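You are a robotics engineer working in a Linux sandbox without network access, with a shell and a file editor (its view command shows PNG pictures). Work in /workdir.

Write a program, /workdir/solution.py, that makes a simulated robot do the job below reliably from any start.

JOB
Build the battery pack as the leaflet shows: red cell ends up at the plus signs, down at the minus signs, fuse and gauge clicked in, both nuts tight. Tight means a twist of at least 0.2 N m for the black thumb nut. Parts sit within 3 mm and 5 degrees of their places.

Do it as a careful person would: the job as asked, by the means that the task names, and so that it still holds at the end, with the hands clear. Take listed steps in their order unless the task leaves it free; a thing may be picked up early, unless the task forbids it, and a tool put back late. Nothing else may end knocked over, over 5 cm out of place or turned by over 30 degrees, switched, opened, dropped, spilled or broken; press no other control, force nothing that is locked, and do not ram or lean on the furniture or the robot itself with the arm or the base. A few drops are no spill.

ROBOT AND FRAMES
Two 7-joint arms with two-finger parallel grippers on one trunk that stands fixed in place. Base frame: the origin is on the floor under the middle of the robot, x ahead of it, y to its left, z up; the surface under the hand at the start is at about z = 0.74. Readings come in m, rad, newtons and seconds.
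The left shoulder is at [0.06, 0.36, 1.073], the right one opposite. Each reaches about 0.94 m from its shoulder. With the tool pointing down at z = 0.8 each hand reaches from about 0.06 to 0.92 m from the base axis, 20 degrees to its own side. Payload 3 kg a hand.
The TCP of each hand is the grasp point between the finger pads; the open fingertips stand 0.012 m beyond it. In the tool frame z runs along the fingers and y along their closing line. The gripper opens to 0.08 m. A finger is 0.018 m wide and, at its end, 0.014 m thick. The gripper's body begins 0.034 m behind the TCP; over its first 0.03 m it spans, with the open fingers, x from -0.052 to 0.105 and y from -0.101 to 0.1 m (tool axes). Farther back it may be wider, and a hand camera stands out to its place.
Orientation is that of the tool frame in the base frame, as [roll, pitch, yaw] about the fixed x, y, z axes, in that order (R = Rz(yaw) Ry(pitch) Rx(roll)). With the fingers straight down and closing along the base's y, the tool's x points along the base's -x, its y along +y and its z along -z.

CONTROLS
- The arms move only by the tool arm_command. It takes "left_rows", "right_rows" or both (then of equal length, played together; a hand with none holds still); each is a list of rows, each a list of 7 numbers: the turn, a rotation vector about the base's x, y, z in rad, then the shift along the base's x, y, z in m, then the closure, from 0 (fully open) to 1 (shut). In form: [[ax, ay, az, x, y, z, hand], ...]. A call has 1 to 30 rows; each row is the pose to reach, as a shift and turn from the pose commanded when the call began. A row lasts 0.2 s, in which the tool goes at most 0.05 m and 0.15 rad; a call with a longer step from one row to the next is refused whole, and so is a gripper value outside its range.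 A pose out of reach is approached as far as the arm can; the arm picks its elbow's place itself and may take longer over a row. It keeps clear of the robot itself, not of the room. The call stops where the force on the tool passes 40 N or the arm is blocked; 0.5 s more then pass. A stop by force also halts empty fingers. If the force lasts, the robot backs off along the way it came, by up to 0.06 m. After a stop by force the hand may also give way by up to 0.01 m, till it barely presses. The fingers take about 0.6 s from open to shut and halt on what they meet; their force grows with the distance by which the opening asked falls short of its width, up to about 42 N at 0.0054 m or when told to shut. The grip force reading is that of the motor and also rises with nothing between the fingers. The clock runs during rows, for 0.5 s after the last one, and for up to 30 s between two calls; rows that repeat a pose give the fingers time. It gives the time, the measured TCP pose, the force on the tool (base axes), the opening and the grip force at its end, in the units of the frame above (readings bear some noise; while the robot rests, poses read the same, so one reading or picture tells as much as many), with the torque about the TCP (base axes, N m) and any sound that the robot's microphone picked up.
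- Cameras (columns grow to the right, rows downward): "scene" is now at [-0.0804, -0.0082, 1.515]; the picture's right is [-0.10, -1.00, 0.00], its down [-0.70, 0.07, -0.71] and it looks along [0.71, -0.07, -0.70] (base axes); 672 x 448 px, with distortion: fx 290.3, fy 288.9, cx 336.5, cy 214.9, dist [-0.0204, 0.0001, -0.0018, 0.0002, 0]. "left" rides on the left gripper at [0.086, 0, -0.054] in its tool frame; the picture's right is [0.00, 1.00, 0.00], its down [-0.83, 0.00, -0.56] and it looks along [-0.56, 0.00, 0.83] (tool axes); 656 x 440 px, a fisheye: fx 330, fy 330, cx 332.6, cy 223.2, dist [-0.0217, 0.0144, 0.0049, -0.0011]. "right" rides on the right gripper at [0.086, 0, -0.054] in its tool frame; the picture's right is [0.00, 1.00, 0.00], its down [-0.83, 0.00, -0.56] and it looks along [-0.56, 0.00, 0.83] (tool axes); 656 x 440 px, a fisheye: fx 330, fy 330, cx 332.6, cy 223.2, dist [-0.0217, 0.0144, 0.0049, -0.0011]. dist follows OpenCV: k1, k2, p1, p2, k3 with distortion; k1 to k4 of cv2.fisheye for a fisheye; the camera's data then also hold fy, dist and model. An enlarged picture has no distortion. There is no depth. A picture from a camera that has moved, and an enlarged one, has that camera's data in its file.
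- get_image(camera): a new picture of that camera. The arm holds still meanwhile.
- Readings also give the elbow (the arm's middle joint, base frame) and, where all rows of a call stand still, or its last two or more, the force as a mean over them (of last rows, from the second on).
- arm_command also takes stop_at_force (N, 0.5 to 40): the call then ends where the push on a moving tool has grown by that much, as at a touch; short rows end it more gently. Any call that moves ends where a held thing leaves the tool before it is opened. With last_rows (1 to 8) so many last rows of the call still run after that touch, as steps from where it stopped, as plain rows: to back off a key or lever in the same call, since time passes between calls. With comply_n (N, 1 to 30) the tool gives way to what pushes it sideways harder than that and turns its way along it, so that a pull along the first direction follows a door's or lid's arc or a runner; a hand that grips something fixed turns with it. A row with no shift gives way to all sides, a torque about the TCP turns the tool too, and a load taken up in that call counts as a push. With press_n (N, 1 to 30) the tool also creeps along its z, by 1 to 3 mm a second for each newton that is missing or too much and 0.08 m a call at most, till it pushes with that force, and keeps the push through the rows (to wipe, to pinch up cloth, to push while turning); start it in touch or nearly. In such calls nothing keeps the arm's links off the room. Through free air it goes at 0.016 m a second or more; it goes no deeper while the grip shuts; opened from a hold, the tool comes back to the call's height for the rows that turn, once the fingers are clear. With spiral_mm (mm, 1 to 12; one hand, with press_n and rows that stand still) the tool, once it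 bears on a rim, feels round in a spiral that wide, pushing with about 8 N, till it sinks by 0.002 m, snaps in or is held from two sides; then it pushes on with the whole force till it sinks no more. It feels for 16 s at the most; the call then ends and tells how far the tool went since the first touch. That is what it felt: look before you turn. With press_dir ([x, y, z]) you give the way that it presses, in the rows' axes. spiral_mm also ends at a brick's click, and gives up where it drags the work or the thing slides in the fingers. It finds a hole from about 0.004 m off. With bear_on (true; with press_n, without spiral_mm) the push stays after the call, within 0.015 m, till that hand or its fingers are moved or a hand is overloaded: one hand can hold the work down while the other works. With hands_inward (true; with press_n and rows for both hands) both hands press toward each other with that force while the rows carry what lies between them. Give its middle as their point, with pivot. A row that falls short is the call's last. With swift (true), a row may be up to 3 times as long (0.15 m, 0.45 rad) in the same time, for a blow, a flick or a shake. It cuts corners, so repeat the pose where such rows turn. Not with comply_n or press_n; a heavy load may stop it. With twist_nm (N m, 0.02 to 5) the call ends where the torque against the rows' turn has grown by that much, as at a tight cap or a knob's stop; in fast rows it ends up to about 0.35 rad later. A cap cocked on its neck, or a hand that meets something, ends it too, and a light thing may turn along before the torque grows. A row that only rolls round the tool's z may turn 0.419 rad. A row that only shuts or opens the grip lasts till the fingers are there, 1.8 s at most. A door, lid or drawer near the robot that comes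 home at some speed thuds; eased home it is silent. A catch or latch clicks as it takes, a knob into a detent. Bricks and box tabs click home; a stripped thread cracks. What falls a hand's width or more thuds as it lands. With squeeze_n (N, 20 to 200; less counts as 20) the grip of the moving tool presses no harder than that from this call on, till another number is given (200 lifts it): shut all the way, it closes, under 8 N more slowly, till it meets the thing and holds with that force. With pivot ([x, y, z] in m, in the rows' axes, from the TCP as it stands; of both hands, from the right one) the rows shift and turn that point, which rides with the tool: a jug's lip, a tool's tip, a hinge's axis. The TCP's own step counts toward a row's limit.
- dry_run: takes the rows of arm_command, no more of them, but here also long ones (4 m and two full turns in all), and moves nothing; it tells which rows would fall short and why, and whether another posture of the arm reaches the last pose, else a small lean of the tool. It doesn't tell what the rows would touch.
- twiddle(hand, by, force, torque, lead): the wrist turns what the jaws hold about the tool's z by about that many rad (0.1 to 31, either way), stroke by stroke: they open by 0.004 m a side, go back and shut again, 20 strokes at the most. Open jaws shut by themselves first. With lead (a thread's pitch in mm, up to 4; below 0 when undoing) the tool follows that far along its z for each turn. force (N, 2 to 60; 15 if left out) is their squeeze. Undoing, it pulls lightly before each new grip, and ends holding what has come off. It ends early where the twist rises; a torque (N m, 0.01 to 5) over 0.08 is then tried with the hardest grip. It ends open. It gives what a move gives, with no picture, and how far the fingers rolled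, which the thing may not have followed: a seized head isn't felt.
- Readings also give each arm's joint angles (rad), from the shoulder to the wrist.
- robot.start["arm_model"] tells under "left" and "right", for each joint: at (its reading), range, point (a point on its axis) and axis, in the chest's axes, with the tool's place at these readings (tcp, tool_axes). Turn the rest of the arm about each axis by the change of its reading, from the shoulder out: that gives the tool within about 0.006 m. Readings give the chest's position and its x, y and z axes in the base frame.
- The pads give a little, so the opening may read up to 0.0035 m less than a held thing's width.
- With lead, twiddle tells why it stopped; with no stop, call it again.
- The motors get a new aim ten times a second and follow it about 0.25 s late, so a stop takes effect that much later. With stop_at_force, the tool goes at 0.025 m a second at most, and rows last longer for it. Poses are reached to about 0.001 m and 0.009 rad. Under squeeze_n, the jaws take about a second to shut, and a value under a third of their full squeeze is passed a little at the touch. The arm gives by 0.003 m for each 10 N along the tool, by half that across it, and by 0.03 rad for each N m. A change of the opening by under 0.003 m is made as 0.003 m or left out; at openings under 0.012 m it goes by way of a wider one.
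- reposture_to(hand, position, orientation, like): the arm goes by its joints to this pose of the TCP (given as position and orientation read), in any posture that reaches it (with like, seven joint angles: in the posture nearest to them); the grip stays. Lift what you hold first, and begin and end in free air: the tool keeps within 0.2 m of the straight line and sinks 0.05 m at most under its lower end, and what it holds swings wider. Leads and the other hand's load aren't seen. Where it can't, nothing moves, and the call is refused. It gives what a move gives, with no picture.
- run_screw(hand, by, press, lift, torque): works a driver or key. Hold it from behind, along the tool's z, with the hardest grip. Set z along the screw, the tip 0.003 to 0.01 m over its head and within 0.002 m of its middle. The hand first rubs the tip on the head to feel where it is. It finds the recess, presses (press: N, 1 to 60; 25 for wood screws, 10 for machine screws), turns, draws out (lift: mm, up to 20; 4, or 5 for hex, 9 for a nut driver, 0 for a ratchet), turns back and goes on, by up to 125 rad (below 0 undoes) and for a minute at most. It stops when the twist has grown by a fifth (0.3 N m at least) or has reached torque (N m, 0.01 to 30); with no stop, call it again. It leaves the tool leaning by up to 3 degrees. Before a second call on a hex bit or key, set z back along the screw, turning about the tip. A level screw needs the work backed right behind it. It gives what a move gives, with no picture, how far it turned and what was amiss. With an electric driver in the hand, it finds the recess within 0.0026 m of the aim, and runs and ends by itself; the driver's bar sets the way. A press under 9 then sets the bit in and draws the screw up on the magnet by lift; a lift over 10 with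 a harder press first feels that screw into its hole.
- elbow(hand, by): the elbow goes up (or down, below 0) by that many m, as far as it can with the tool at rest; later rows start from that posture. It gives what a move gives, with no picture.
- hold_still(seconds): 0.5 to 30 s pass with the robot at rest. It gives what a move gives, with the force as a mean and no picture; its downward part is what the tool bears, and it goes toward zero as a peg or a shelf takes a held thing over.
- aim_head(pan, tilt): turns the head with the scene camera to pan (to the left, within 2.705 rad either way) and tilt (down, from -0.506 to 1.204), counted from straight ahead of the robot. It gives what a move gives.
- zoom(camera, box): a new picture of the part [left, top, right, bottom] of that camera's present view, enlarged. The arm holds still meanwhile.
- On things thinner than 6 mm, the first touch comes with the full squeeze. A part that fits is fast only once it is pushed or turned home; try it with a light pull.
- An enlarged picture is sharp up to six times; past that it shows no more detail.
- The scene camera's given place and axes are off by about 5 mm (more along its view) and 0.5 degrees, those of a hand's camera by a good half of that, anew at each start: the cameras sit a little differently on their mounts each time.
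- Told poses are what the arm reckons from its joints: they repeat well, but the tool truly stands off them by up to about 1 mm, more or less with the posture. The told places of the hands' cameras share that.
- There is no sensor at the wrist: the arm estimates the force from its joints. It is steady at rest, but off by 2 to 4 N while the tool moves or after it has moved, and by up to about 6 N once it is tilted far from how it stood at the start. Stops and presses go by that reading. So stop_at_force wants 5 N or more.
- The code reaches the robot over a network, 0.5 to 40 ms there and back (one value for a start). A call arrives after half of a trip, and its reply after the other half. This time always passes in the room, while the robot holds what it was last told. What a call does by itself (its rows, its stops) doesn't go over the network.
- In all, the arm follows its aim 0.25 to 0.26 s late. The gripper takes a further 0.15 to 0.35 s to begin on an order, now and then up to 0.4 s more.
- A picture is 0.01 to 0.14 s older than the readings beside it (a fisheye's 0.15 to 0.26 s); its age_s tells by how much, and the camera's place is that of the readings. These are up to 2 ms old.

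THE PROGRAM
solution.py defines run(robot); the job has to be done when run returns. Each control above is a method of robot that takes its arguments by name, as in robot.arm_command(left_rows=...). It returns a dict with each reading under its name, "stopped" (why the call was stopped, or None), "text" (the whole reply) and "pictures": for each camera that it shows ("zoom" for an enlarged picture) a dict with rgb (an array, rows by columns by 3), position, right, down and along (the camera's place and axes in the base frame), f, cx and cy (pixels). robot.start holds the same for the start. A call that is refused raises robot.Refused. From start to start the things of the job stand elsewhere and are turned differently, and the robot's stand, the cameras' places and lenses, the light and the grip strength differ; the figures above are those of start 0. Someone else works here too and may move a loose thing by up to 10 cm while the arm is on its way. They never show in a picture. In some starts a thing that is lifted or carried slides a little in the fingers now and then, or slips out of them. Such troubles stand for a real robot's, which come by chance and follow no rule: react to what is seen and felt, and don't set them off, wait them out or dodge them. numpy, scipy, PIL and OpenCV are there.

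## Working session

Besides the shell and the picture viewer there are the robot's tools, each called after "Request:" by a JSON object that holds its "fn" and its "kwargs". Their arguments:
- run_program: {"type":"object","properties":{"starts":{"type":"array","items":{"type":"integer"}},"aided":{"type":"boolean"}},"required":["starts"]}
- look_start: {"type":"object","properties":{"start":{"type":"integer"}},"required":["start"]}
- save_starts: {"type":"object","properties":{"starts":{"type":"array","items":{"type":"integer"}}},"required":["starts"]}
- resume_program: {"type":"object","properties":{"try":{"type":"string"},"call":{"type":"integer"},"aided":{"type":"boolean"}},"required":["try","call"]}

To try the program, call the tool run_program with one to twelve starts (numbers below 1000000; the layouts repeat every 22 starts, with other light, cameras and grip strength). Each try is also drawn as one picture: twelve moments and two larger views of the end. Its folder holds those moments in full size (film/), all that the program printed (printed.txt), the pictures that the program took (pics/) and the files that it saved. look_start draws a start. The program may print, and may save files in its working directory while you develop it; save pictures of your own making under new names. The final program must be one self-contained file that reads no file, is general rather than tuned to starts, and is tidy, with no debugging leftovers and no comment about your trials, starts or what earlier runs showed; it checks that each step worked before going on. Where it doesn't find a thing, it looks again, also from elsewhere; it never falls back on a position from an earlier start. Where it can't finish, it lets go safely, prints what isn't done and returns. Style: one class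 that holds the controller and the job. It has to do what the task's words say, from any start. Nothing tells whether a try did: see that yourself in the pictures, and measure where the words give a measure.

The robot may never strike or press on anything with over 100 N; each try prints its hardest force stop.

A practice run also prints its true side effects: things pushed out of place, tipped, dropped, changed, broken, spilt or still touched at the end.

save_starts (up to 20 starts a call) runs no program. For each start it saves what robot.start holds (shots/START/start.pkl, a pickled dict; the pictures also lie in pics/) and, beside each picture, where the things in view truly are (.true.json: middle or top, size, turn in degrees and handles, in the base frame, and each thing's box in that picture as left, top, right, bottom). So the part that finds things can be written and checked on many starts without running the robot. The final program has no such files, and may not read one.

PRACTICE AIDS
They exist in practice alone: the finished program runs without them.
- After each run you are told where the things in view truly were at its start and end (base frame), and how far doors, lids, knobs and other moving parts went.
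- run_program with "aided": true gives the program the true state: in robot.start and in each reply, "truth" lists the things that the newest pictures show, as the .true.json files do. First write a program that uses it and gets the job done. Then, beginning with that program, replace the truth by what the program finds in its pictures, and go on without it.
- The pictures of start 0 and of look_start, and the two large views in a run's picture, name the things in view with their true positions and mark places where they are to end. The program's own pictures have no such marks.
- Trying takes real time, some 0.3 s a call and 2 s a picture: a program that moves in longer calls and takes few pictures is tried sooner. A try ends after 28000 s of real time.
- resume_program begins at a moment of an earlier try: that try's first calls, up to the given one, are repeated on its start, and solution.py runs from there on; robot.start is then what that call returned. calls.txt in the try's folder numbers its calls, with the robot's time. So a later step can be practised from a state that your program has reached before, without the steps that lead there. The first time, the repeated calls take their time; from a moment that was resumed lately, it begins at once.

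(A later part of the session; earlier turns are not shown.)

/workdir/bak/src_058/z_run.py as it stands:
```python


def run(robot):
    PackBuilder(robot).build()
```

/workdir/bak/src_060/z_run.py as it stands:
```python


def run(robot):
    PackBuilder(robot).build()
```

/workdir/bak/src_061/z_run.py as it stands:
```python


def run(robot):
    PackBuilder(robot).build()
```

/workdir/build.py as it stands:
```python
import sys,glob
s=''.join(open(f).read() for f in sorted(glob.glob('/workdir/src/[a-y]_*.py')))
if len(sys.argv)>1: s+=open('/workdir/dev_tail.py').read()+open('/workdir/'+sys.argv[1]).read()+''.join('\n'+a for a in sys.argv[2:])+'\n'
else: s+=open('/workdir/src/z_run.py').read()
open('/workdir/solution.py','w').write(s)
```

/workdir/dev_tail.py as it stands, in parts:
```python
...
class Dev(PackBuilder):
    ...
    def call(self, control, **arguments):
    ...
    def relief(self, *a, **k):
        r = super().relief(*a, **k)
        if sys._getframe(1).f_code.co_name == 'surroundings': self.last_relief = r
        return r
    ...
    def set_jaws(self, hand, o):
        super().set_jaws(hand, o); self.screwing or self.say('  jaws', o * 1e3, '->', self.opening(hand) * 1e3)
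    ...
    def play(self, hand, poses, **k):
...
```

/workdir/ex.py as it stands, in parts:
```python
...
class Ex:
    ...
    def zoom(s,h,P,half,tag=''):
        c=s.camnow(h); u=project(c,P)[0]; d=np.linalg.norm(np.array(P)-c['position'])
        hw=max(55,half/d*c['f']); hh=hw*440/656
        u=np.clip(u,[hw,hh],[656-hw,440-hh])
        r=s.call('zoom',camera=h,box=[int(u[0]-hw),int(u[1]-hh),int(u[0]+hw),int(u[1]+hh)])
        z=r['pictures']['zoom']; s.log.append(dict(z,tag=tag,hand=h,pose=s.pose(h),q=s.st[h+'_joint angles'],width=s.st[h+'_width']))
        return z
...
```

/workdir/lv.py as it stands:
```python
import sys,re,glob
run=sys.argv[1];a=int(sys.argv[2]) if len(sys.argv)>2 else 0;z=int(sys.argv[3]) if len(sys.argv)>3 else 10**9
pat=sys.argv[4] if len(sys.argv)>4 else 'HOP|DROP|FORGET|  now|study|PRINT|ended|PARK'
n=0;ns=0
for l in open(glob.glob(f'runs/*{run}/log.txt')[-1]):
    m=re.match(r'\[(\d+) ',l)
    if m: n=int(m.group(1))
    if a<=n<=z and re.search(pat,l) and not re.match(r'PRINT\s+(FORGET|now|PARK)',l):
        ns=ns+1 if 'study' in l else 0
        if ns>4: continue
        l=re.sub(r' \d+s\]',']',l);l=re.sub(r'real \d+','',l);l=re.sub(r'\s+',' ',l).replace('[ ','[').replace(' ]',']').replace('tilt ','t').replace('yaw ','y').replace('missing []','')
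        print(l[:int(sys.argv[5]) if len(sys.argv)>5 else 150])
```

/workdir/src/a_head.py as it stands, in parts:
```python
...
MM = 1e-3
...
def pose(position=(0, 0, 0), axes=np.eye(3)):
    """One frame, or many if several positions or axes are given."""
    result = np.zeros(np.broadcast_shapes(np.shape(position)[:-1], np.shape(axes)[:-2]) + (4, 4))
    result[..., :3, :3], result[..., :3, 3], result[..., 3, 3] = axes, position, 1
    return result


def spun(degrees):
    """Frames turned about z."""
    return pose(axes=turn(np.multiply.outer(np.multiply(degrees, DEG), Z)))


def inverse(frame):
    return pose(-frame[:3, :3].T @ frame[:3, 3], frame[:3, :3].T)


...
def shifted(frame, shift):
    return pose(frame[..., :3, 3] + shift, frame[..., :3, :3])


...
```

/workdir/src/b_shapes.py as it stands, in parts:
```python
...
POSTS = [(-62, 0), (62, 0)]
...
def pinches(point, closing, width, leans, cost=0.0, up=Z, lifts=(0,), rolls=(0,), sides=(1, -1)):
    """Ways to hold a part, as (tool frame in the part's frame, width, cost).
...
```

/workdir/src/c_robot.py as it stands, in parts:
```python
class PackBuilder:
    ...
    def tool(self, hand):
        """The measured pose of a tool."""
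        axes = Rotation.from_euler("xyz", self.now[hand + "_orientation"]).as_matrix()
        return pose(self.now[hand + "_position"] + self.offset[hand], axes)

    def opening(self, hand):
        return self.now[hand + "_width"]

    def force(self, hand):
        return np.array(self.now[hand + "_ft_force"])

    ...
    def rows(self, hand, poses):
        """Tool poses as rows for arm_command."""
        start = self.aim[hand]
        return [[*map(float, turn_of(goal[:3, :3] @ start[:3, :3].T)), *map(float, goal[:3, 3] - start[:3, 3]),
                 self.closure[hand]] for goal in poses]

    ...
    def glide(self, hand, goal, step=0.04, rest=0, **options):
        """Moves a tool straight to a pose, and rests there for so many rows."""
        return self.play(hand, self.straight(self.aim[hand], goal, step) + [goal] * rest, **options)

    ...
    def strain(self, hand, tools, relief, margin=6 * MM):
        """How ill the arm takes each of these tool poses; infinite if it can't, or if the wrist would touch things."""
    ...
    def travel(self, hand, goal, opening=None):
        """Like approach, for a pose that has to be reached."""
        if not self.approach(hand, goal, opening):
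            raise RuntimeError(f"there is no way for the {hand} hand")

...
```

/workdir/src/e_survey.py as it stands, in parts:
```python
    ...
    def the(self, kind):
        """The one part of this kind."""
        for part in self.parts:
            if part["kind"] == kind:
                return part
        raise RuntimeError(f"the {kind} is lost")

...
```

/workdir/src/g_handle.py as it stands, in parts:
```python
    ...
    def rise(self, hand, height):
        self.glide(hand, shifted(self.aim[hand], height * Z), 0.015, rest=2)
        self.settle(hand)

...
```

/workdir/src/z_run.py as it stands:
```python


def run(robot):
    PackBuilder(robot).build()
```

```bash
cd /workdir && export OMP_NUM_THREADS=1; python lv.py 061_start103 255 292 'HOP|grip|line_up|fed|feed' 330; echo; python lv.py 061_start104 128 145 . 200; echo;  python lv.py 061_start105 394 412 . 200; echo; python lv.py 061_start106 640 1020 'HOP|strokes|grip|lower' 900; echo; python lv.py 061_start120 240 258 . 200
```

```text
[256] fed 6.9:1(-0.2,-0.3|1,1) 5.5:2(0.7,-0.0|1,1) 5.4:4(0.2,-0.1|2,2) 5.5:4(0.1,-0.3|2,2) 5.5:6(0.2,-0.3|1,1) 
[256] feed -> False 
[259] line_up 0.77 tip [-0. 0.8 0.] [-0.2 0.1 -0.2] values [0.2 0.1 0. 0. 0. -0. 0.1 -0.2 0.3 0. 0. 0.1 0.9 -1.4 1.7 0.2 -0. -0.1] 
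[262] line_up 0.77 tip [-0.1 0.8 -0.1] [-0.1 0.1 -0.3] values [-0.1 -0.1 0.1 -0. 0. 0. -0. -0.1 -0. 0. 0.1 -0. 0.9 -1.3 1.6 0.1 -0. -0.1] 
[267] fed 5.9:1(0.2,-0.2|1,1) 6.0:1(0.2,-0.2|1,1) 5.7:3(0.1,-0.2|0,1) 5.6:5(0.4,0.3|-0,-1) 
[267] feed -> False 
[270] line_up 0.77 tip [-0.3 0.6 0.3] [-0.2 0.2 -0.4] values [0.2 0.2 -0.1 -0. 0. -0. -0. 0.3 -0.2 -0.1 -0.1 -0.1 0.8 -1.4 1.7 0.2 -0. -0.1] 
[273] line_up 0.77 tip [-0.3 0.6 0.3] [-0.2 0.4 -0.4] values [-0.1 0. 0. -0. -0. -0. 0. 0.1 0. -0.2 -0. -0. 0.8 -1.4 1.6 0.2 -0. -0.] 
[278] fed 6.1:1(0.0,-0.3|1,1) 5.6:2(0.0,-0.2|1,1) 5.5:4(0.0,-0.2|1,1) 5.5:6(0.0,-0.2|0,0) 
[278] feed -> False 
[281] line_up 0.77 tip [-0.1 0.8 -0.1] [-0.1 -0.2 -0.] values [-0.2 -0.2 0.1 -0. 0. 0.1 0. -0.3 0. 0.2 0.2 0.1 1. -1.3 1.7 0.2 -0. -0.1] 
[284] line_up 0.76 tip [-0.1 0.8 -0.1] [-0. -0.2 0.] values [-0. -0. -0. 0. -0. 0. 0. -0. 0. 0.1 0. 0.1 1. -1.3 1.7 0.2 -0. -0.1] 
[290] fed 6.8:1(0.2,-0.4|1,0) 5.9:1(0.1,-0.1|1,1) 5.6:2(0.2,0.6|1,0) 5.5:4(0.1,0.2|1,2) 5.5:5(0.1,0.2|-0,0) 
[290] feed -> False 

[128] locate v 128 0.70 [130.4 -130. 9.4] t89.3 y135.2 off 0.47 
[128] ended [130.4 -130. 9.2] t90.0 y135.2 
[128] STATE 128 
[128] HOP cell left nest cost 4.63 lean 38 52 from [130.4 -130. 9.2] t90.0 y135.2 
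[128] route right True [1.0, 0.9] 
[130] elbow right 0.69 [0.2 -0.6 -0.4 2.7 -0.2 1. 0.] tool moved 0.71 
[133] fit cell v 133 0.62 moved [-0.5 -0.1 -0.] [-0. 0. -0.2] 
[133] fit cell v 133 0.64 moved [-0.4 0.1 -0.6] [1.2 0.8 -0.3] 
[135] lower short -0.27 xy [-0.4 -0.1] F [0. -0.5 -0.3] 
[136] lower short -0.47 xy [-0.5 0.3] F [2. -0.5 -0.5] 
[137] jaws 0.00 -> 17.20 
[140] elbow left 0.24 [0. 1. 0.1 1.3 0.2 1.8 -2.8] tool moved 0.43 
[142] grip cell v 142 best 0.72 n 15 moved [0.1 0. 0.3] [-0.5 2.5 0.5] 
PRINT the cell has turned too far in the fingers 
[143] PARK 
[145] stoptext stopped in row 20 (left hand): the force on the tool changed by as much as was asked; the commanded pose now lies on the row's line, as far along as the tool got 
[145] lower STOP short 16.25 xy [0.3 -0.5] F [0.7 -0.3 0.4] 

[394] lower short -0.27 xy [-0.3 -0.3] F [-0.4 0.9 -1.9] 
[395] jaws 66.00 -> 65.50 
[397] locate v 397 0.87 [-0.6 1. 77.5] t0.1 y-0.4 off 1.06 
[397] ended [-0.6 1. 77.5] t0.1 y-0.4 built 
[397] STATE 397 
[397] HOP nut right goal cost 0.04 lean 7 7 from [447. -25.5 -7.7] t0.0 y92.8 
[399] fit nut v 399 0.66 moved [0.5 0. -0.1] [-0. 0. 0.2] 
[399] fit nut v 399 0.80 moved [1.3 0.1 -0.8] [-0. 0.1 0.4] 
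[401] lower short 0.45 xy [0.2 0.1] F [-1.6 -0.7 -2.7] 
[402] lower short 0.45 xy [0.4 0.] F [-0.9 0. -2.9] 
[403] jaws 0.00 -> 25.20 
[405] grip nut v 405 best 0.28 n 5 moved [0. 0. 0.] [0. 0. 0.] 
[405] strokes 
PRINT the nut is not held as it should be 
[406] PARK 
[408] stoptext stopped in row 18 (right hand): the force on the tool changed by as much as was asked; the commanded pose now lies on the row's line, as far along as the tool got 
[408] lower STOP short 18.99 xy [0.1 0.2] F [-1. -0.4 -1.5] 
[409] jaws 32.90 -> 33.10 
[410] jaws 33.10 -> 33.10 
[412] locate v 412 0.72 [213.8 32.3 0.2] t0.6 y119.8 off 4.89 

[885] strokes -0.12(4,3) -0.03(3,1) -0.07(4,3) -0.09(4,4) -0.10(4,2) 0.27(2,1)!83 0.08(3,3) 0.00(2,2) 0.04(3,4) -0.02(3,2) -0.09(3,3) 0.16(4,1) 0.14(1,2) -0.02(5,0) 0.02(5,3) 0.01(4,3) -0.03(5,1) -0.25(5,3) -0.02(4,1) 0.04(3,4) -0.06(5,3) 0.00(1,1) -0.02(3,1) -0.14(1,3) 0.17(4,1) 0.09(3,1) -0.13(1,1)!23 -0.03(2,2)!47 0.02(1,1)!69 -0.30(2,1)!23 -0.10(3,-1)!2 -0.04(4,2) -0.06(4,1)!44 -0.14(2,0)!76 0.00(1,1)!3 0.23(2,2) 0.05(1,2)!6 -0.05(1,3)!4 -0.15(2,0)!50 0.23(3,2) 0.43(4,2) 0.00(1,1)!3 0.07(2,2) -0.11(4,2)!27 -0.12(2,1)!76 -0.02(1,0)!9 
[888] lower STOP short 16.29 xy [-0. 1.4] F [0.1 0.4 2.] 
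[892] HOP nut left goal cost 0.04 lean 7 7 from [-51.7 -129. 0.] t0.0 y32.5 
[897] lower short -0.34 xy [-0.2 -0.4] F [-2.3 -3.8 0.4] 
[898] lower short -0.04 xy [-0.4 -0.2] F [-2. -3.5 0.5] 
[901] grip nut v 901 best 0.80 n 1 moved [-0.6 -0.2 -0.3] [0. -0. -0.] 
[903] lower STOP short 2.56 xy [0.2 -0.1] F [-0.1 -3.3 2.7] 
[1016] strokes 0.03(4,4) -0.01(0,-0) -0.05(3,0) -0.10(3,3) -0.18(1,2) -0.27(1,4) -0.06(4,-0) -0.32(2,0) -0.02(2,0) -0.13(2,0) 0.03(4,-0) -0.02(1,2) -0.06(5,-1) -0.06(5,-0) -0.19(1,2) -0.12(4,-0) -0.18(3,0) -0.07(4,2) 0.00(1,4) -0.24(4,1) -0.17(4,5) -0.09(4,1) -0.03(4,2)!26 -0.06(7,0) -0.17(3,-1)!73 0.10(5,0) -0.25(4,1)!2 -0.28(3,1)!2 0.10(1,1)!10 

[240] grip fuse v 240 best 0.91 n 1 moved [0.3 1.2 -0.1] [-2.7 -6.5 1.2] 
[242] stoptext stopped in row 9 (right hand): the force on the tool changed by as much as was asked; the commanded pose now lies on the row's line, as far along as the tool got 
[242] lower STOP short 4.31 xy [-0.2 0.1] F [0.5 -2.7 4.1] 
[243] jaws 30.08 -> 30.00 
[245] locate v 245 0.94 [-9. -121.2 1.2] t87.5 y-32.8 off 1.96 
[245] ended [-9. -121.2 2.7] t90.0 y-32.8 
[245] STATE 245 
[245] HOP fuse right nest cost 9.83 lean 46 38 from [-9. -121.2 2.7] t90.0 y-32.8 
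[247] fit fuse v 247 0.92 moved [0.6 -0.5 -0.] [0. 0. -0.2] 
[249] lower short 0.01 xy [0. 0.4] F [-0.3 -5.2 2.6] 
[250] lower short 2.41 xy [0.4 0.6] F [1. -5.8 6.3] 
[252] jaws 0.00 -> 17.80 
[254] elbow right 0.40 [0.4 0.8 -0.2 1.7 -1.5 0.1 1.9] tool moved 0.83 
[256] grip fuse v 256 best 0.85 n 1 moved [0.2 -0.3 -0.6] [-0.5 7.3 0.1] 
PRINT the fuse has turned too far in the fingers 
[257] PARK 
```

```bash
cd /workdir && export OMP_NUM_THREADS=1; cat > g13.py <<'EOF'
import glob,re
for r in sorted(glob.glob('runs/05[4-8]_start*')+glob.glob('runs/06*_start*')):
    hand=''
    for l in open(r+'/log.txt'):
        if 'HOP nut' in l: hand=l.split('HOP nut ')[1][0]
        if 'strokes' in l:
            S=l.split('strokes')[1].split()
            if not S: continue
            a=[int(s.split('!')[1])+7 if '!' in s else 90 for s in S];t=[float(s.split('(')[0]) for s in S]
            k=[i for i,s in enumerate(S) if '!' in s]
            free=[x for x,s in zip(t[:22],S) if '!' not in s]
            import numpy as np
            if len(S)>29 or len(k)>4 or np.std(free)>.1: print(r[5:],hand,len(S),f'{sum(a)/360:.1f} sd{np.std(free):.2f}',' '.join(f"{i}:{S[i].split('!')[1]}" for i in k))
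EOF
python g13.py; grep -h -c strokes runs/05[4-8]_start*/log.txt runs/06*/log.txt | paste -sd+ | bc; grep -E "HOP nut|jaws|lower|grip nut" runs/061_start106/log.txt | tail -42 | head -28 | cut -c1-170
```

```text
054_start33 r 29 6.2 sd0.07 12:9 19:19 25:66 26:5 27:6 28:7
054_start33 r 38 7.8 sd0.09 2:40 16:61 25:8 27:41 28:68 29:66 30:66 32:1 33:1 35:4 36:4 37:19
054_start36 r 29 6.2 sd0.11 4:11 11:19 25:51 26:17 27:3 28:2
054_start37 r 29 6.2 sd0.05 5:52 9:73 10:64 19:61 20:14 25:73 26:4 27:5 28:17
054_start38 r 28 6.1 sd0.07 17:32 24:58 25:1 26:4 27:4
054_start40 r 30 6.4 sd0.05 24:1 25:20 27:2 28:1 29:0
054_start40 r 36 8.0 sd0.08 25:1 28:2 33:26 34:4 35:30
054_start41 r 29 6.1 sd0.12 1:62 10:8 17:40 23:18 26:24 27:3 28:6
054_start41 r 36 7.6 sd0.09 25:9 27:15 28:57 29:34 30:3 33:7 34:18 35:7
054_start43 r 28 6.0 sd0.09 14:17 24:39 25:4 26:5 27:5
055_start88 r 28 6.1 sd0.08 11:12 13:56 25:6 26:1 27:1
055_start89 r 29 6.4 sd0.08 2:11 24:77 26:6 27:3 28:2
055_start90 r 28 6.2 sd0.07 16:79 17:38 24:72 25:6 26:2 27:4
055_start92 r 29 6.2 sd0.08 3:31 5:39 18:50 26:7 27:6 28:5
055_start92 r 31 6.7 sd0.12 24:32 25:46 26:46 27:41 28:2 29:5 30:20
055_start93 r 30 6.1 sd0.12 5:11 6:11 9:3 12:13 25:74 27:22 28:22 29:6
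055_start93 r 28 6.1 sd0.11 9:26 16:10 25:32 26:15 27:2
055_start94 r 28 6.1 sd0.09 23:21 24:61 25:3 26:11 27:7
055_start95 r 28 6.2 sd0.08 2:58 24:47 25:0 26:6 27:1
055_start96 r 29 6.3 sd0.07 24:15 25:58 26:6 27:9 28:2
055_start97 r 28 6.2 sd0.06 17:28 24:74 25:6 26:0 27:1
056_start55 r 31 7.0 sd0.06 26:4 28:5 29:8 30:30
056_start59 r 28 6.2 sd0.06 12:60 24:38 25:10 26:10 27:5
056_start60 r 28 6.1 sd0.09 5:27 20:58 25:4 26:10 27:4
056_start65 r 29 6.2 sd0.09 0:22 3:48 11:29 25:56 26:8 27:2 28:26
056_start91 r 28 6.1 sd0.07 6:13 24:68 25:5 26:1 27:2
058_start78 r 27 6.0 sd0.06 6:83 23:61 24:2 25:5 26:2
058_start78 r 27 6.1 sd0.07 16:81 23:81 24:6 25:11 26:6
058_start79 r 28 6.1 sd0.08 5:39 24:39 25:8 26:3 27:5
058_start82 r 29 6.2 sd0.10 6:29 23:1 25:51 26:18 27:4 28:4
058_start83 r 30 6.7 sd0.10 22:12 25:76 27:9 28:9 29:3
058_start83 r 33 6.9 sd0.13 9:56 25:9 27:1 28:13 30:7 31:15 32:7
058_start84 r 29 6.1 sd0.09 6:13 7:47 8:23 25:82 26:5 27:5 28:1
058_start84 r 28 6.3 sd0.12 25:2 26:3 27:2
058_start85 r 29 6.2 sd0.08 0:2 8:36 25:62 26:6 27:6 28:6
058_start85 r 32 6.9 sd0.09 24:42 25:8 27:9 29:6 30:15 31:7
061_start100 r 28 6.0 sd0.08 6:23 24:41 25:0 26:0 27:1
061_start100 r 30 6.3 sd0.08 4:78 8:39 24:41 25:21 26:35 27:6 28:16 29:5
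061_start102 r 29 6.2 sd0.11 17:80 18:13 20:34 25:56 26:5 27:12 28:1
061_start102 r 29 6.2 sd0.10 9:12 22:42 24:67 26:0 27:2 28:2
061_start103 r 28 6.1 sd0.08 5:35 22:16 25:30 26:6 27:7
061_start104 r 28 6.2 sd0.08 18:32 24:70 25:5 26:5 27:1
061_start105 r 29 6.4 sd0.07 24:13 25:59 26:7 27:7 28:6
061_start106 r 31 6.4 sd0.09 5:1 14:14 25:80 26:4 28:3 29:2 30:2
061_start106 r 46 9.3 sd0.09 5:83 26:23 27:47 28:69 29:23 30:2 32:44 33:76 34:3 36:6 37:4 38:50 41:3 43:27 44:76 45:9
061_start106 l 29 6.4 sd0.09 22:26 24:73 26:2 27:2 28:10
061_start107 r 31 6.9 sd0.06 6:82 25:6 27:72 28:6 29:34 30:5
061_start108 r 28 6.1 sd0.05 12:51 24:47 25:1 26:3 27:5
061_start120 r 27 6.2 sd0.12 24:23 25:6 26:13
061_start99 r 28 6.2 sd0.05 18:43 24:56 25:6 26:7 27:7
[371 628s]   lower  short -0.11 xy [0.3 0.2] F [-0.8  1.6  1.9]
[372 629s]   jaws 0.00 -> 27.30
[376 637s]   lower STOP short 4.11 xy [ 0.6 -0.1] F [1.3 2.9 1.4]
[377 638s]   jaws 36.00 -> 36.20
[383 647s]   lower  short 0.02 xy [-0.3  0.1] F [ 0.7 -0.5  2.1]
[384 648s]   lower  short 0.22 xy [0.1 0.3] F [1.1 0.2 2.4]
[385 649s]   jaws 0.00 -> 27.00
[391 661s]   lower  short 0.03 xy [ 0.2 -0.6] F [ 1.  -0.9  1.3]
[392 663s]   jaws 36.00 -> 36.00
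[398 672s]   lower  short -0.29 xy [0.1 0.2] F [ 0.9 -0.2  3.7]
[399 674s]   lower  short 0.11 xy [0.2 0. ] F [ 0.8 -0.1  3.4]
[400 674s]   jaws 0.00 -> 12.20
[428 706s]   jaws 21.00 -> 21.20
[435 717s]   lower  short 0.44 xy [-0.4 -0.1] F [1.1 0.6 2.4]
[436 718s]   lower  short -0.36 xy [-0.1 -0.2] F [1.  0.4 2.7]
[437 720s]   jaws 0.00 -> 57.40
[441 729s]   lower  short -0.41 xy [-0.1 -0.3] F [ 0.3 -0.1  0.5]
[442 730s]   jaws 66.00 -> 65.50
[444 732s] HOP nut right goal  cost 0.00 lean 0 0 from [303.9 -32.6   0. ] tilt 0.0 yaw 80.1 real 1312
[448 738s]   lower  short -0.19 xy [-0.1 -0.2] F [-0.3  0.3  2.4]
[449 740s]   lower  short -0.19 xy [ 0.1 -0.2] F [-0.4  0.2  3.2]
[450 741s]   jaws 0.00 -> 25.20
[452 744s]   grip nut v 452 best 0.79 n 1 moved [-0.4 -0.1  0.1] [-0.  0. -0.]
[454 748s]   lower STOP short 2.71 xy [ 0.  -0.2] F [0.2 0.1 4.4]
[576 992s]   jaws 33.20 -> 33.10
[578 994s] HOP nut right goal  cost 1.09 lean 22 22 from [394.5 -60.3  -8.1] tilt 0.0 yaw 86.9 real 2005
[580 998s] HOP nut right goal  cost 0.45 lean 32 22 from [392.2 -59.7  -7.2] tilt 9.6 yaw 89.6 real 2011
[584 1002s]   lower  short -0.66 xy [0.3 0.1] F [1.1 1.1 4.2]bash: bc: command not found
```

```bash
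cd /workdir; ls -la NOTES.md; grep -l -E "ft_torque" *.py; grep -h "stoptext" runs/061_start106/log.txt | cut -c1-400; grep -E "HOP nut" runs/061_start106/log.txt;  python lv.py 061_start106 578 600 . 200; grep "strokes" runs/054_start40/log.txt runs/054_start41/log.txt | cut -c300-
```

```text
-rw-r--r-- 1 agent agent 4166 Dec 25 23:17 NOTES.md
dev_tail.py
solution.py
t5.py
[61 132s]   stoptext stopped in row 10 (right hand): the force on the tool changed by as much as was asked; the commanded pose now lies on the row's line, as far along as the tool got
[83 167s]   stoptext stopped in row 8 (left hand): the force on the tool changed by as much as was asked; the commanded pose now lies on the row's line, as far along as the tool got
[99 196s]   stoptext stopped in row 8 (right hand): the force on the tool changed by as much as was asked; the commanded pose now lies on the row's line, as far along as the tool got
[105 208s]   stoptext stopped in row 14 (right hand): the force on the tool changed by as much as was asked; the commanded pose now lies on the row's line, as far along as the tool got
[107 216s]   stoptext stopped in row 6 (right hand): the force on the tool changed by as much as was asked; the commanded pose now lies on the row's line, as far along as the tool got
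[291 530s]   stoptext stopped in row 7 (right hand): the force on the tool changed by as much as was asked; the commanded pose now lies on the row's line, as far along as the tool got
[475 794s]   stoptext stopped in row 3 (right hand): the torque grew by the amount asked; the commanded pose is now the measured one
[511 868s]   stoptext stopped in row 4 (right hand): the torque grew by the amount asked; the commanded pose is now the measured one
[555 963s]   stoptext stopped in row 12 (right hand): the torque grew by the amount asked; the commanded pose is now the measured one
[559 969s]   stoptext stopped in row 2 (right hand): the torque grew by the amount asked; the commanded pose is now the measured one
[590 1014s]   stoptext stopped in row 12 (right hand): the force on the tool changed by as much as was asked; the commanded pose now lies on the row's line, as far along as the tool got
[695 1237s]   stoptext stopped in row 6 (right hand): the torque grew by the amount asked; the commanded pose is now the measured one
[699 1244s]   stoptext stopped in row 8 (right hand): the torque grew by the amount asked; the commanded pose is now the measured one
[703 1252s]   stoptext stopped in row 11 (right hand): the torque grew by the amount asked; the commanded pose is now the measured one
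[719 1279s]   stoptext stopped in row 9 (right hand): the torque grew by the amount asked; the commanded pose is now the measured one
[875 1588s]   stoptext stopped in row 5 (right hand): the force on the tool changed by as much as was asked; the commanded pose now lies on the row's line, as far along as the tool got
[888 1619s]   stoptext stopped in row 20 (right hand): the force on the tool changed by as much as was asked; the commanded pose now lies on the row's line, as far along as the tool got
[903 1644s]   stoptext stopped in row 14 (left hand): the force on the tool changed by as much as was asked; the commanded pose now lies on the row's line, as far along as the tool got
[992 1838s]   stoptext stopped in row 5 (left hand): the torque grew by the amount asked; the commanded pose is now the measured one
[1000 1854s]   stoptext stopped in row 12 (left hand): the torque grew by the amount asked; the commanded pose is now the measured one
[1008 1870s]   stoptext stopped in row 3 (left hand): the torque grew by the amount asked; the commanded pose is now the measured one
[1016 1878s]   stoptext stopped in row 4 (left hand): the torque grew by the amount asked; the commanded pose is now the measured one
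[444 732s] HOP nut right goal  cost 0.00 lean 0 0 from [303.9 -32.6   0. ] tilt 0.0 yaw 80.1 real 1312
[578 994s] HOP nut right goal  cost 1.09 lean 22 22 from [394.5 -60.3  -8.1] tilt 0.0 yaw 86.9 real 2005
[580 998s] HOP nut right goal  cost 0.45 lean 32 22 from [392.2 -59.7  -7.2] tilt 9.6 yaw 89.6 real 2011
[892 1622s] HOP nut left goal  cost 0.04 lean 7 7 from [ -51.7 -129.     0. ] tilt 0.0 yaw 32.5 real 3371
[578] locate v 578 0.74 [62.6 -0.1 109.5] t0.4 y97.8 off 0.89 
[578] ended [62.6 -0.1 109.5] t0.4 y97.8 built 
[578] STATE 578 
[578] HOP nut right goal cost 1.09 lean 22 22 from [394.5 -60.3 -8.1] t0.0 y86.9 
[580] fit nut v 580 0.39 moved [0.8 4.3 0.] [0. 0. 0.3] 
[580] fit nut v 580 0.87 moved [0.6 2.3 0.9] [9.6 0.4 2.7] 
[580] ended [392.2 -59.7 -7.2] t9.6 y89.6 
[580] STATE 580 
[580] HOP nut right goal cost 0.45 lean 32 22 from [392.2 -59.7 -7.2] t9.6 y89.6 
[582] fit nut v 582 0.83 moved [-0.5 -0.6 -0.1] [-0. -0. 0.2] 
[584] lower short -0.66 xy [0.3 0.1] F [1.1 1.1 4.2] 
[585] lower short 0.04 xy [0.3 -0.2] F [1.6 1.4 4.1] 
[586] jaws 0.00 -> 24.90 
[588] grip nut v 588 best 0.85 n 1 moved [0. 0.6 0.] [-0. -0. 0.] 
[588] fit holder v 588 0.98 moved [0.1 -0.3 0.1] [-0. 0. -0.] 
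[590] stoptext stopped in row 12 (right hand): the force on the tool changed by as much as was asked; the commanded pose now lies on the row's line, as far along as the tool got 
[590] lower STOP short 2.78 xy [-0.5 0.3] F [-1.1 -0.2 2.3] 
) 0.08(1,-1)!1 -0.04(2,-1)!20 0.06(3,-1) -0.03(1,-1)!2 0.15(3,-2)!1 0.16(4,-0)!0
.03(3,-1) 0.05(3,-1) 0.14(5,-1) 0.08(1,-1)!1 0.16(3,-2) 0.22(3,0) 0.19(1,-1)!2 0.22(4,1) 0.01(2,-0) 0.08(3,0) 0.06(3,0) -0.09(0,-1)!26 0.13(1,-1)!4 -0.01(0,1)!30
)!18 0.17(0,0) 0.20(1,1) 0.00(2,1)!24 0.05(2,4)!3 0.15(1,2)!6
0.15(5,0) -0.21(3,0)!9 0.32(1,0) -0.05(4,2)!15 0.04(3,1)!57 0.02(3,1)!34 0.16(1,2)!3 0.28(5,-0) 0.14(5,2) 0.03(1,1)!7 -0.16(3,1)!18 0.01(4,1)!7
```

```bash
cd /workdir && export OMP_NUM_THREADS=1; sed -n 686,700p runs/061_start106/calls.txt | tr '\n' '|'; cat > r2.py <<'EOF'
def run(robot):
    b = Dev(robot, '/workdir/runs/061_start106/state580.pkl'); h = 'right'
    b.aim = {k: b.tool(k) for k in b.SIDES}; b.closure[h] = 1.0
    post = min((b.the('holder')['place'] @ pose(np.append(at, 110) * MM) for at in POSTS), key=lambda p: np.linalg.norm((p - b.tool(h))[:2, 3]))
    t0 = b.tool(h); at = lambda a: post @ spun(-a) @ inverse(post) @ t0
    def true():
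        keep = b.now; r = robot.zoom(camera=h, box=[230, 200, 430, 400]); b.now = keep
        n = [t for t in r.get('truth', []) if 'nut' in t['name']]
        return min(n, key=lambda t: np.linalg.norm(np.array(t['centre'][:2]) - post[:2, 3])) if n else {}
    print(b.opening(h), b.now[h + '_grip_force'], true())
    for stroke in range(7):
        out = []
        for a in range(15, 91, 15):
            b.play(h, [at(a - 7.5), at(a)])
            out.append(f"{true().get('yaw')}/{b.now[h + '_ft_torque'][2]:.2f}/{b.opening(h) * 1e3:.1f}")
        b.set_jaws(h, .033); z = b.now[h + '_ft_torque'][2]; b.play(h, [at(a) for a in np.linspace(90, 0, 13)]); b.set_jaws(h, 0)
        print(' '.join(out), f'open {z:.2f} shut {b.now[h + "_ft_torque"][2]:.2f}', true().get('yaw'), true().get('centre'), b.now.get('heard'))
EOF
python build.py r2.py
```

```text
686 1217.0 s arm_command|687 1219.8 s arm_command|688 1221.3 s arm_command|689 1224.5 s arm_command|690 1225.6 s arm_command|691 1229.7 s arm_command|692 1230.8 s arm_command|693 1233.9 s arm_command|694 1235.0 s arm_command|695 1237.4 s arm_command|696 1238.5 s arm_command|697 1240.0 s arm_command|698 1241.1 s arm_command|699 1244.3 s arm_command|700 1245.4 s arm_command|
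```

Request:
{"fn": "resume_program", "kwargs": {"try": "061_start106", "call": 690, "aided": true}}

```text
start 106: the program ran to its end; ended at 1308 s after 120 calls; force stops 0; side effects: pack nut is still touched; picture: runs/062_start106/film.png
truly, at the start (base frame, m): pack cell middle [0.607, 0.31, 0.78], turned 102.0 degrees; pack cell middle [0.65, 0.231, 0.78], turned -90.0 degrees; pack cell middle [0.65, 0.177, 0.78], turned -90.0 degrees; pack cell middle [0.676, 0.059, 0.78], turned 65.0 degrees; pack cell middle [0.712, 0.285, 0.78], turned -90.0 degrees; pack cell middle [0.712, 0.231, 0.78], turned -90.0 degrees; pack cell middle [0.788, 0.213, 0.78], turned 12.0 degrees; pack cell middle [0.712, 0.123, 0.78], turned -90.0 degrees; cell frame middle [0.858, 0.212, 0.758], turned -98.0 degrees; link plate middle [0.613, -0.167, 0.753], turned 8.0 degrees; link plate middle [0.856, 0.015, 0.753], turned -137.0 degrees; protection board middle [0.636, -0.344, 0.762], turned -161.0 degrees; pack hood middle [0.828, -0.285, 0.764], turned -90.0 degrees; pack fuse middle [0.77, -0.185, 0.751], turned -38.0 degrees; gauge module middle [0.77, -0.497, 0.746], turned 147.0 degrees; black thumb nut middle [0.743, -0.354, 0.756], turned 46.0 degrees
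truly, at the end (base frame, m): pack cell middle [0.787, -0.014, 0.786], turned 85.0 degrees; pack cell middle [0.763, -0.086, 0.786], turned -126.0 degrees; pack cell middle [0.763, -0.038, 0.786], turned -105.0 degrees; pack cell middle [0.763, -0.062, 0.786], turned 50.0 degrees; pack cell middle [0.787, -0.086, 0.786], turned -14.0 degrees; pack cell middle [0.763, -0.014, 0.786], turned 149.0 degrees; pack cell middle [0.787, -0.062, 0.786], turned -18.0 degrees; pack cell middle [0.787, -0.038, 0.786], turned -90.0 degrees; cell frame middle [0.775, -0.05, 0.818], turned -90.0 degrees; link plate middle [0.775, -0.073, 0.824], turned 0.0 degrees; link plate middle [0.775, -0.026, 0.824], turned -90.0 degrees; protection board middle [0.775, -0.05, 0.836], turned -90.0 degrees; pack hood middle [0.775, -0.05, 0.842], turned -90.0 degrees; pack fuse middle [0.765, -0.016, 0.842], turned 90.0 degrees; gauge module middle [0.764, -0.084, 0.843], turned -90.0 degrees; black thumb nut middle [0.775, -0.112, 0.866], turned 64.0 degrees
[580] 0.0249 27.5 {'name': 'black thumb nut', 'centre': [0.775, -0.112, 0.866], 'size': [0.026, 0.026, 0.017], 'yaw': 64.0, 'tilt': 0, 'foot_top_z': [0.858, 0.875]}
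[589] 64.0/0.14/25.2 64.0/0.18/24.9 64.0/0.16/24.9 64.0/0.24/25.2 64.0/0.49/24.9 64.0/0.15/24.9 open 0.10 shut 0.00 64.0 [0.775, -0.112, 0.866] None
[598] 64.0/0.30/25.2 64.0/0.38/24.9 64.0/0.06/24.9 64.0/0.00/25.2 64.0/0.29/24.9 64.0/0.19/24.9 open 0.08 shut -0.10 64.0 [0.775, -0.112, 0.866] None
[607] 64.0/0.24/25.2 64.0/0.39/24.9 64.0/0.11/24.9 64.0/0.29/25.2 64.0/0.27/24.9 64.0/0.18/24.9 open -0.03 shut 0.01 64.0 [0.775, -0.112, 0.866] None
[616] 64.0/0.25/25.2 64.0/0.16/24.9 64.0/-0.20/24.9 64.0/0.34/25.2 64.0/0.15/24.9 64.0/0.14/24.9 open -0.07 shut 0.19 64.0 [0.775, -0.112, 0.866] None
[625] 64.0/0.22/25.2 64.0/0.18/24.9 64.0/0.36/24.9 64.0/0.27/25.2 64.0/0.12/25.2 64.0/0.18/24.9 open 0.07 shut 0.03 64.0 [0.775, -0.112, 0.866] None
[634] 64.0/0.13/25.2 64.0/0.24/25.2 64.0/0.15/24.9 64.0/0.37/25.2 64.0/0.14/25.2 64.0/0.27/24.9 open 0.08 shut -0.03 64.0 [0.775, -0.112, 0.866] None
[643] 64.0/0.29/25.2 64.0/0.06/25.2 64.0/0.19/24.9 64.0/0.20/25.2 64.0/0.12/25.2 64.0/0.28/24.9 open 0.22 shut 0.04 64.0 [0.775, -0.112, 0.866] None
```

```bash
cd /workdir && export OMP_NUM_THREADS=1; cat > r2.py <<'EOF'
def run(robot):
    b = Dev(robot, '/workdir/runs/061_start106/state580.pkl'); h = 'right'; b.screwing = None
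    b.aim = {k: b.tool(k) for k in b.SIDES}; b.closure[h] = 1.0
    b.parts = [p for p in b.parts if p['built']]
    b.set_jaws(h, .033); b.rise(h, .04)
    post = b.the('holder')['place'] @ pose(np.append(POSTS[1], 110.5) * MM)
    tz = lambda: b.now[h + '_ft_torque'][2]
    def trial(name, lean, z, n=4, step=15, rows=2, shift=0):
        g = pinches((0, 0, z), Y, 25.2, [lean], sides=[1])[0][0]
        T = post @ spun(np.arange(0, 360, 15)) @ g
        rel = b.relief(); c = np.max([b.strain(h, post @ spun(np.arange(0, 360, 15) - a) @ g, rel) for a in (0, 45, 90)], 0)
        if not np.isfinite(c.min()): return print(name, 'no')
        t0 = T[c.argmin()]; t0 = t0 @ pose(X * shift * MM); at = lambda a: post @ spun(-a) @ inverse(post) @ t0
        b.travel(h, shifted(t0, .03 * Z), .033); b.glide(h, t0, .01, rest=1); A, B, F = [], [], []
        for k in range(n):
            if k % 2 == 0: b.set_jaws(h, 0)
            for a in range(step, 91, step):
                b.play(h, [at(x) for x in np.linspace(a - step, a, rows + 1)[1:]]); (B if k % 2 else A).append(tz())
                if k % 2 == 0: F.append([b.opening(h) * 1e3, b.now[h + '_grip_force'], *b.force(h)])
            b.set_jaws(h, .033); b.play(h, [at(a) for a in np.linspace(90, 0, 13)])
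        print(name, f'shut {np.mean(A):.3f} sd {np.std(A):.2f} open {np.mean(B):.3f} sd {np.std(B):.2f}', np.mean(F, 0)); return t0
    for name, k in dict(l0=dict(lean=0, z=4), l22=dict(lean=22, z=4), l22m=dict(lean=-22, z=4), l0deep=dict(lean=0, z=1.5), l0high=dict(lean=0, z=9), l0slow=dict(lean=0, z=4, step=5, rows=3)).items():
        trial(name, n=2 if 'slow' in name else 6, **k); b.rise(h, .03)
    t0 = trial('again', 0, 4, 2)
    for tq in (0.3, 0.6):
        r = robot.twiddle(hand=h, by=3, torque=tq, force=60); print([l for l in r['text'].splitlines() if not l.startswith(('left', 'right_', 'chest', 'head', 'time'))], r['right_ft_torque'])
EOF
python build.py r2.py
```

```text
(no output)
```

Request:
{"fn": "resume_program", "kwargs": {"try": "061_start106", "call": 690, "aided": true}}

```text
start 106: the program ran to its end; ended at 1661 s after 339 calls; force stops 0; side effects: none; picture: runs/063_start106/film.png
truly, at the start (base frame, m): pack cell middle [0.607, 0.31, 0.78], turned 102.0 degrees; pack cell middle [0.65, 0.231, 0.78], turned -90.0 degrees; pack cell middle [0.65, 0.177, 0.78], turned -90.0 degrees; pack cell middle [0.676, 0.059, 0.78], turned 65.0 degrees; pack cell middle [0.712, 0.285, 0.78], turned -90.0 degrees; pack cell middle [0.712, 0.231, 0.78], turned -90.0 degrees; pack cell middle [0.788, 0.213, 0.78], turned 12.0 degrees; pack cell middle [0.712, 0.123, 0.78], turned -90.0 degrees; cell frame middle [0.858, 0.212, 0.758], turned -98.0 degrees; link plate middle [0.613, -0.167, 0.753], turned 8.0 degrees; link plate middle [0.856, 0.015, 0.753], turned -137.0 degrees; protection board middle [0.636, -0.344, 0.762], turned -161.0 degrees; pack hood middle [0.828, -0.285, 0.764], turned -90.0 degrees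; pack fuse middle [0.77, -0.185, 0.751], turned -38.0 degrees; gauge module middle [0.77, -0.497, 0.746], turned 147.0 degrees; black thumb nut middle [0.743, -0.354, 0.756], turned 46.0 degrees
truly, at the end (base frame, m): pack cell middle [0.763, -0.086, 0.786], turned -126.0 degrees; pack cell middle [0.763, -0.038, 0.786], turned -104.0 degrees; pack cell middle [0.763, -0.062, 0.786], turned 50.0 degrees; pack cell middle [0.763, -0.014, 0.786], turned 148.0 degrees; cell frame middle [0.775, -0.05, 0.818], turned -90.0 degrees; protection board middle [0.775, -0.051, 0.836], turned -90.0 degrees; pack hood middle [0.776, -0.051, 0.842], turned -91.0 degrees; gauge module middle [0.764, -0.085, 0.843], turned -90.0 degrees; black thumb nut middle [0.775, -0.112, 0.866], turned 45.0 degrees; black thumb nut middle [0.776, 0.012, 0.866], turned 168.0 degrees; cell cradle middle [0.775, -0.05, 0.806], turned -90.0 degrees; pack kit board middle [0.75, -0.05, 0.755], turned -90.0 degrees; battery pack leaflet middle [1.052, -0.086, 0.873], turned -92.0 degrees
[635] l0 shut 0.215 sd 0.12 open -0.007 sd 0.08 [25.  28.   2.4 -0.1  2.3]
[689] l22 shut 0.169 sd 0.11 open 0.048 sd 0.07 [25.  27.9  1.5 -0.5  2.7]
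[745] l22m shut 0.193 sd 0.10 open -0.003 sd 0.09 [25.1 27.9  1.5 -0.7  0.8]
[799] l0deep shut 0.231 sd 0.14 open 0.050 sd 0.08 [25.2 28.   1.4  0.7  1.4]
[853] l0high shut 0.203 sd 0.10 open 0.042 sd 0.10 [24.9 28.   1.   1.1  1.9]
[897] l0slow shut 0.260 sd 0.10 open 0.017 sd 0.07 [25.  27.8 -0.3  1.   1.6]
[917] again shut 0.220 sd 0.14 open 0.028 sd 0.10 [25.  28.2  0.   1.3  2.5]
[917] ['fingers rolled: 0.035', 'strokes: 2', 'stopped: the twist at the wrist rose to the torque asked for'] [0.02, -0.09, 0.06]
[917] ['fingers rolled: 3.002', 'strokes: 2'] [0.12, 0.06, 0.17]
```

```bash
cd /workdir && export OMP_NUM_THREADS=1; cat > r2.py <<'EOF'
def run(robot):
    b = Dev(robot, '/workdir/runs/061_start106/state580.pkl'); h = 'right'; b.screwing = None
    b.aim = {k: b.tool(k) for k in b.SIDES}; b.closure[h] = 1.0
    b.parts = [p for p in b.parts if p['built']]
    b.set_jaws(h, .033); b.rise(h, .04)
    post = b.the('holder')['place'] @ pose(np.append(POSTS[1], 110.5) * MM)
    def true():
        keep = b.now; r = robot.zoom(camera=h, box=[230, 200, 430, 400]); b.now = keep
        n = [t for t in r.get('truth', []) if 'nut' in t['name']]
        return min(n, key=lambda t: np.linalg.norm(np.array(t['centre'][:2]) - post[:2, 3]))['yaw'] if n else None
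    def go(lean, z=4):
        g = pinches((0, 0, z), Y, 25.2, [lean], sides=[1])[0][0]
        T = post @ spun(np.arange(0, 360, 15)) @ g
        rel = b.relief(); c = np.max([b.strain(h, post @ spun(np.arange(0, 360, 15) - a) @ g, rel) for a in (0, 45, 90)], 0)
        t0 = T[c.argmin()]; b.travel(h, shifted(t0, .03 * Z), .033); b.glide(h, t0, .01, rest=1)
        return lambda a: post @ spun(-a) @ inverse(post) @ t0
    def stroke(name, at, rows=12, end=90, shut=True, **k):
        if shut: b.set_jaws(h, 0)
        else: b.closure[h] = 1.0
        stop = b.play(h, [at(a) for a in np.linspace(0, end, rows + 1)[1:]], **k); f = b.now[h + '_grip_force'], b.now[h + '_ft_torque'][2]
        b.set_jaws(h, .033); b.glide(h, at(0)); print(name, true(), f, bool(stop), b.last.get('heard') or '')
    at = go(0); print('start', true())
    b.glide(h, at(90)); b.set_jaws(h, 0); b.glide(h, at(0)); b.set_jaws(h, .033); print('undone', true())
    b.call('arm_command', right_rows=b.rows(h, [b.aim[h]]), squeeze_n=20)
    for k in range(3): stroke('sq20', at)
    b.call('arm_command', right_rows=b.rows(h, [b.aim[h]]), squeeze_n=200)
    for k in range(2): stroke('usual', at, twist_nm=0.3)
    for k in range(2): stroke('full', at)
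    stroke('slow', at, 30)
    stroke('fast', at, 4)
    for k in range(2): stroke('impact', at, shut=False)
    r = robot.twiddle(hand=h, by=3, torque=0.6, force=60); b.now = r; b.aim[h] = b.tool(h); print('twiddle', true())
    b.set_jaws(h, .033); b.rise(h, .03); at = go(22)
    b.glide(h, at(90)); b.set_jaws(h, 0); b.glide(h, at(0)); b.set_jaws(h, .033); print('undone', true())
    for k in range(3): stroke('lean22', at)
EOF
python build.py r2.py
```

```text
(no output)
```

Request:
{"fn": "resume_program", "kwargs": {"try": "061_start106", "call": 690, "aided": true}}

```text
start 106: the program ran to its end; ended at 1384 s after 94 calls; force stops 0; side effects: none; picture: runs/064_start106/film.png
truly, at the start (base frame, m): pack cell middle [0.607, 0.31, 0.78], turned 102.0 degrees; pack cell middle [0.65, 0.231, 0.78], turned -90.0 degrees; pack cell middle [0.65, 0.177, 0.78], turned -90.0 degrees; pack cell middle [0.676, 0.059, 0.78], turned 65.0 degrees; pack cell middle [0.712, 0.285, 0.78], turned -90.0 degrees; pack cell middle [0.712, 0.231, 0.78], turned -90.0 degrees; pack cell middle [0.788, 0.213, 0.78], turned 12.0 degrees; pack cell middle [0.712, 0.123, 0.78], turned -90.0 degrees; cell frame middle [0.858, 0.212, 0.758], turned -98.0 degrees; link plate middle [0.613, -0.167, 0.753], turned 8.0 degrees; link plate middle [0.856, 0.015, 0.753], turned -137.0 degrees; protection board middle [0.636, -0.344, 0.762], turned -161.0 degrees; pack hood middle [0.828, -0.285, 0.764], turned -90.0 degrees; pack fuse middle [0.77, -0.185, 0.751], turned -38.0 degrees; gauge module middle [0.77, -0.497, 0.746], turned 147.0 degrees; black thumb nut middle [0.743, -0.354, 0.756], turned 46.0 degrees
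truly, at the end (base frame, m): pack cell middle [0.763, -0.086, 0.786], turned -125.0 degrees; pack cell middle [0.763, -0.038, 0.786], turned -103.0 degrees; pack cell middle [0.763, -0.062, 0.786], turned 50.0 degrees; pack cell middle [0.763, -0.014, 0.786], turned 146.0 degrees; cell frame middle [0.775, -0.05, 0.818], turned -90.0 degrees; protection board middle [0.775, -0.05, 0.836], turned -90.0 degrees; pack hood middle [0.776, -0.05, 0.842], turned -91.0 degrees; gauge module middle [0.764, -0.084, 0.843], turned -90.0 degrees; black thumb nut middle [0.775, -0.112, 0.866], turned 54.0 degrees; black thumb nut middle [0.776, 0.012, 0.866], turned 168.0 degrees; cell cradle middle [0.775, -0.05, 0.806], turned -90.0 degrees; pack kit board middle [0.75, -0.05, 0.755], turned -90.0 degrees; battery pack leaflet middle [1.052, -0.086, 0.873], turned -92.0 degrees
[584] start 64.0
[588] undone 135.0
[593] sq20 77.0 (15.1, 0.01) False 
[597] sq20 75.0 (16.2, 0.1) False 
[601] sq20 74.0 (16.9, 0.09) False 
[606] usual 66.0 (28.0, -0.03) True 
[610] usual 65.0 (27.7, -0.1) True 
[614] full 59.0 (27.7, 0.19) False 
[618] full 59.0 (28.4, 0.23) False 
[622] slow 57.0 (27.5, 0.32) False 
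[626] fast 56.0 (28.3, 0.23) False 
[629] impact 56.0 (28.5, 0.33) False 
[632] impact 55.0 (28.7, 0.15) False 
[632] twiddle 54.0
[643] undone 57.0
[647] lean22 56.0 (27.5, 0.21) False 
[651] lean22 55.0 (27.9, -0.04) False 
[655] lean22 54.0 (28.4, 0.22) False
```

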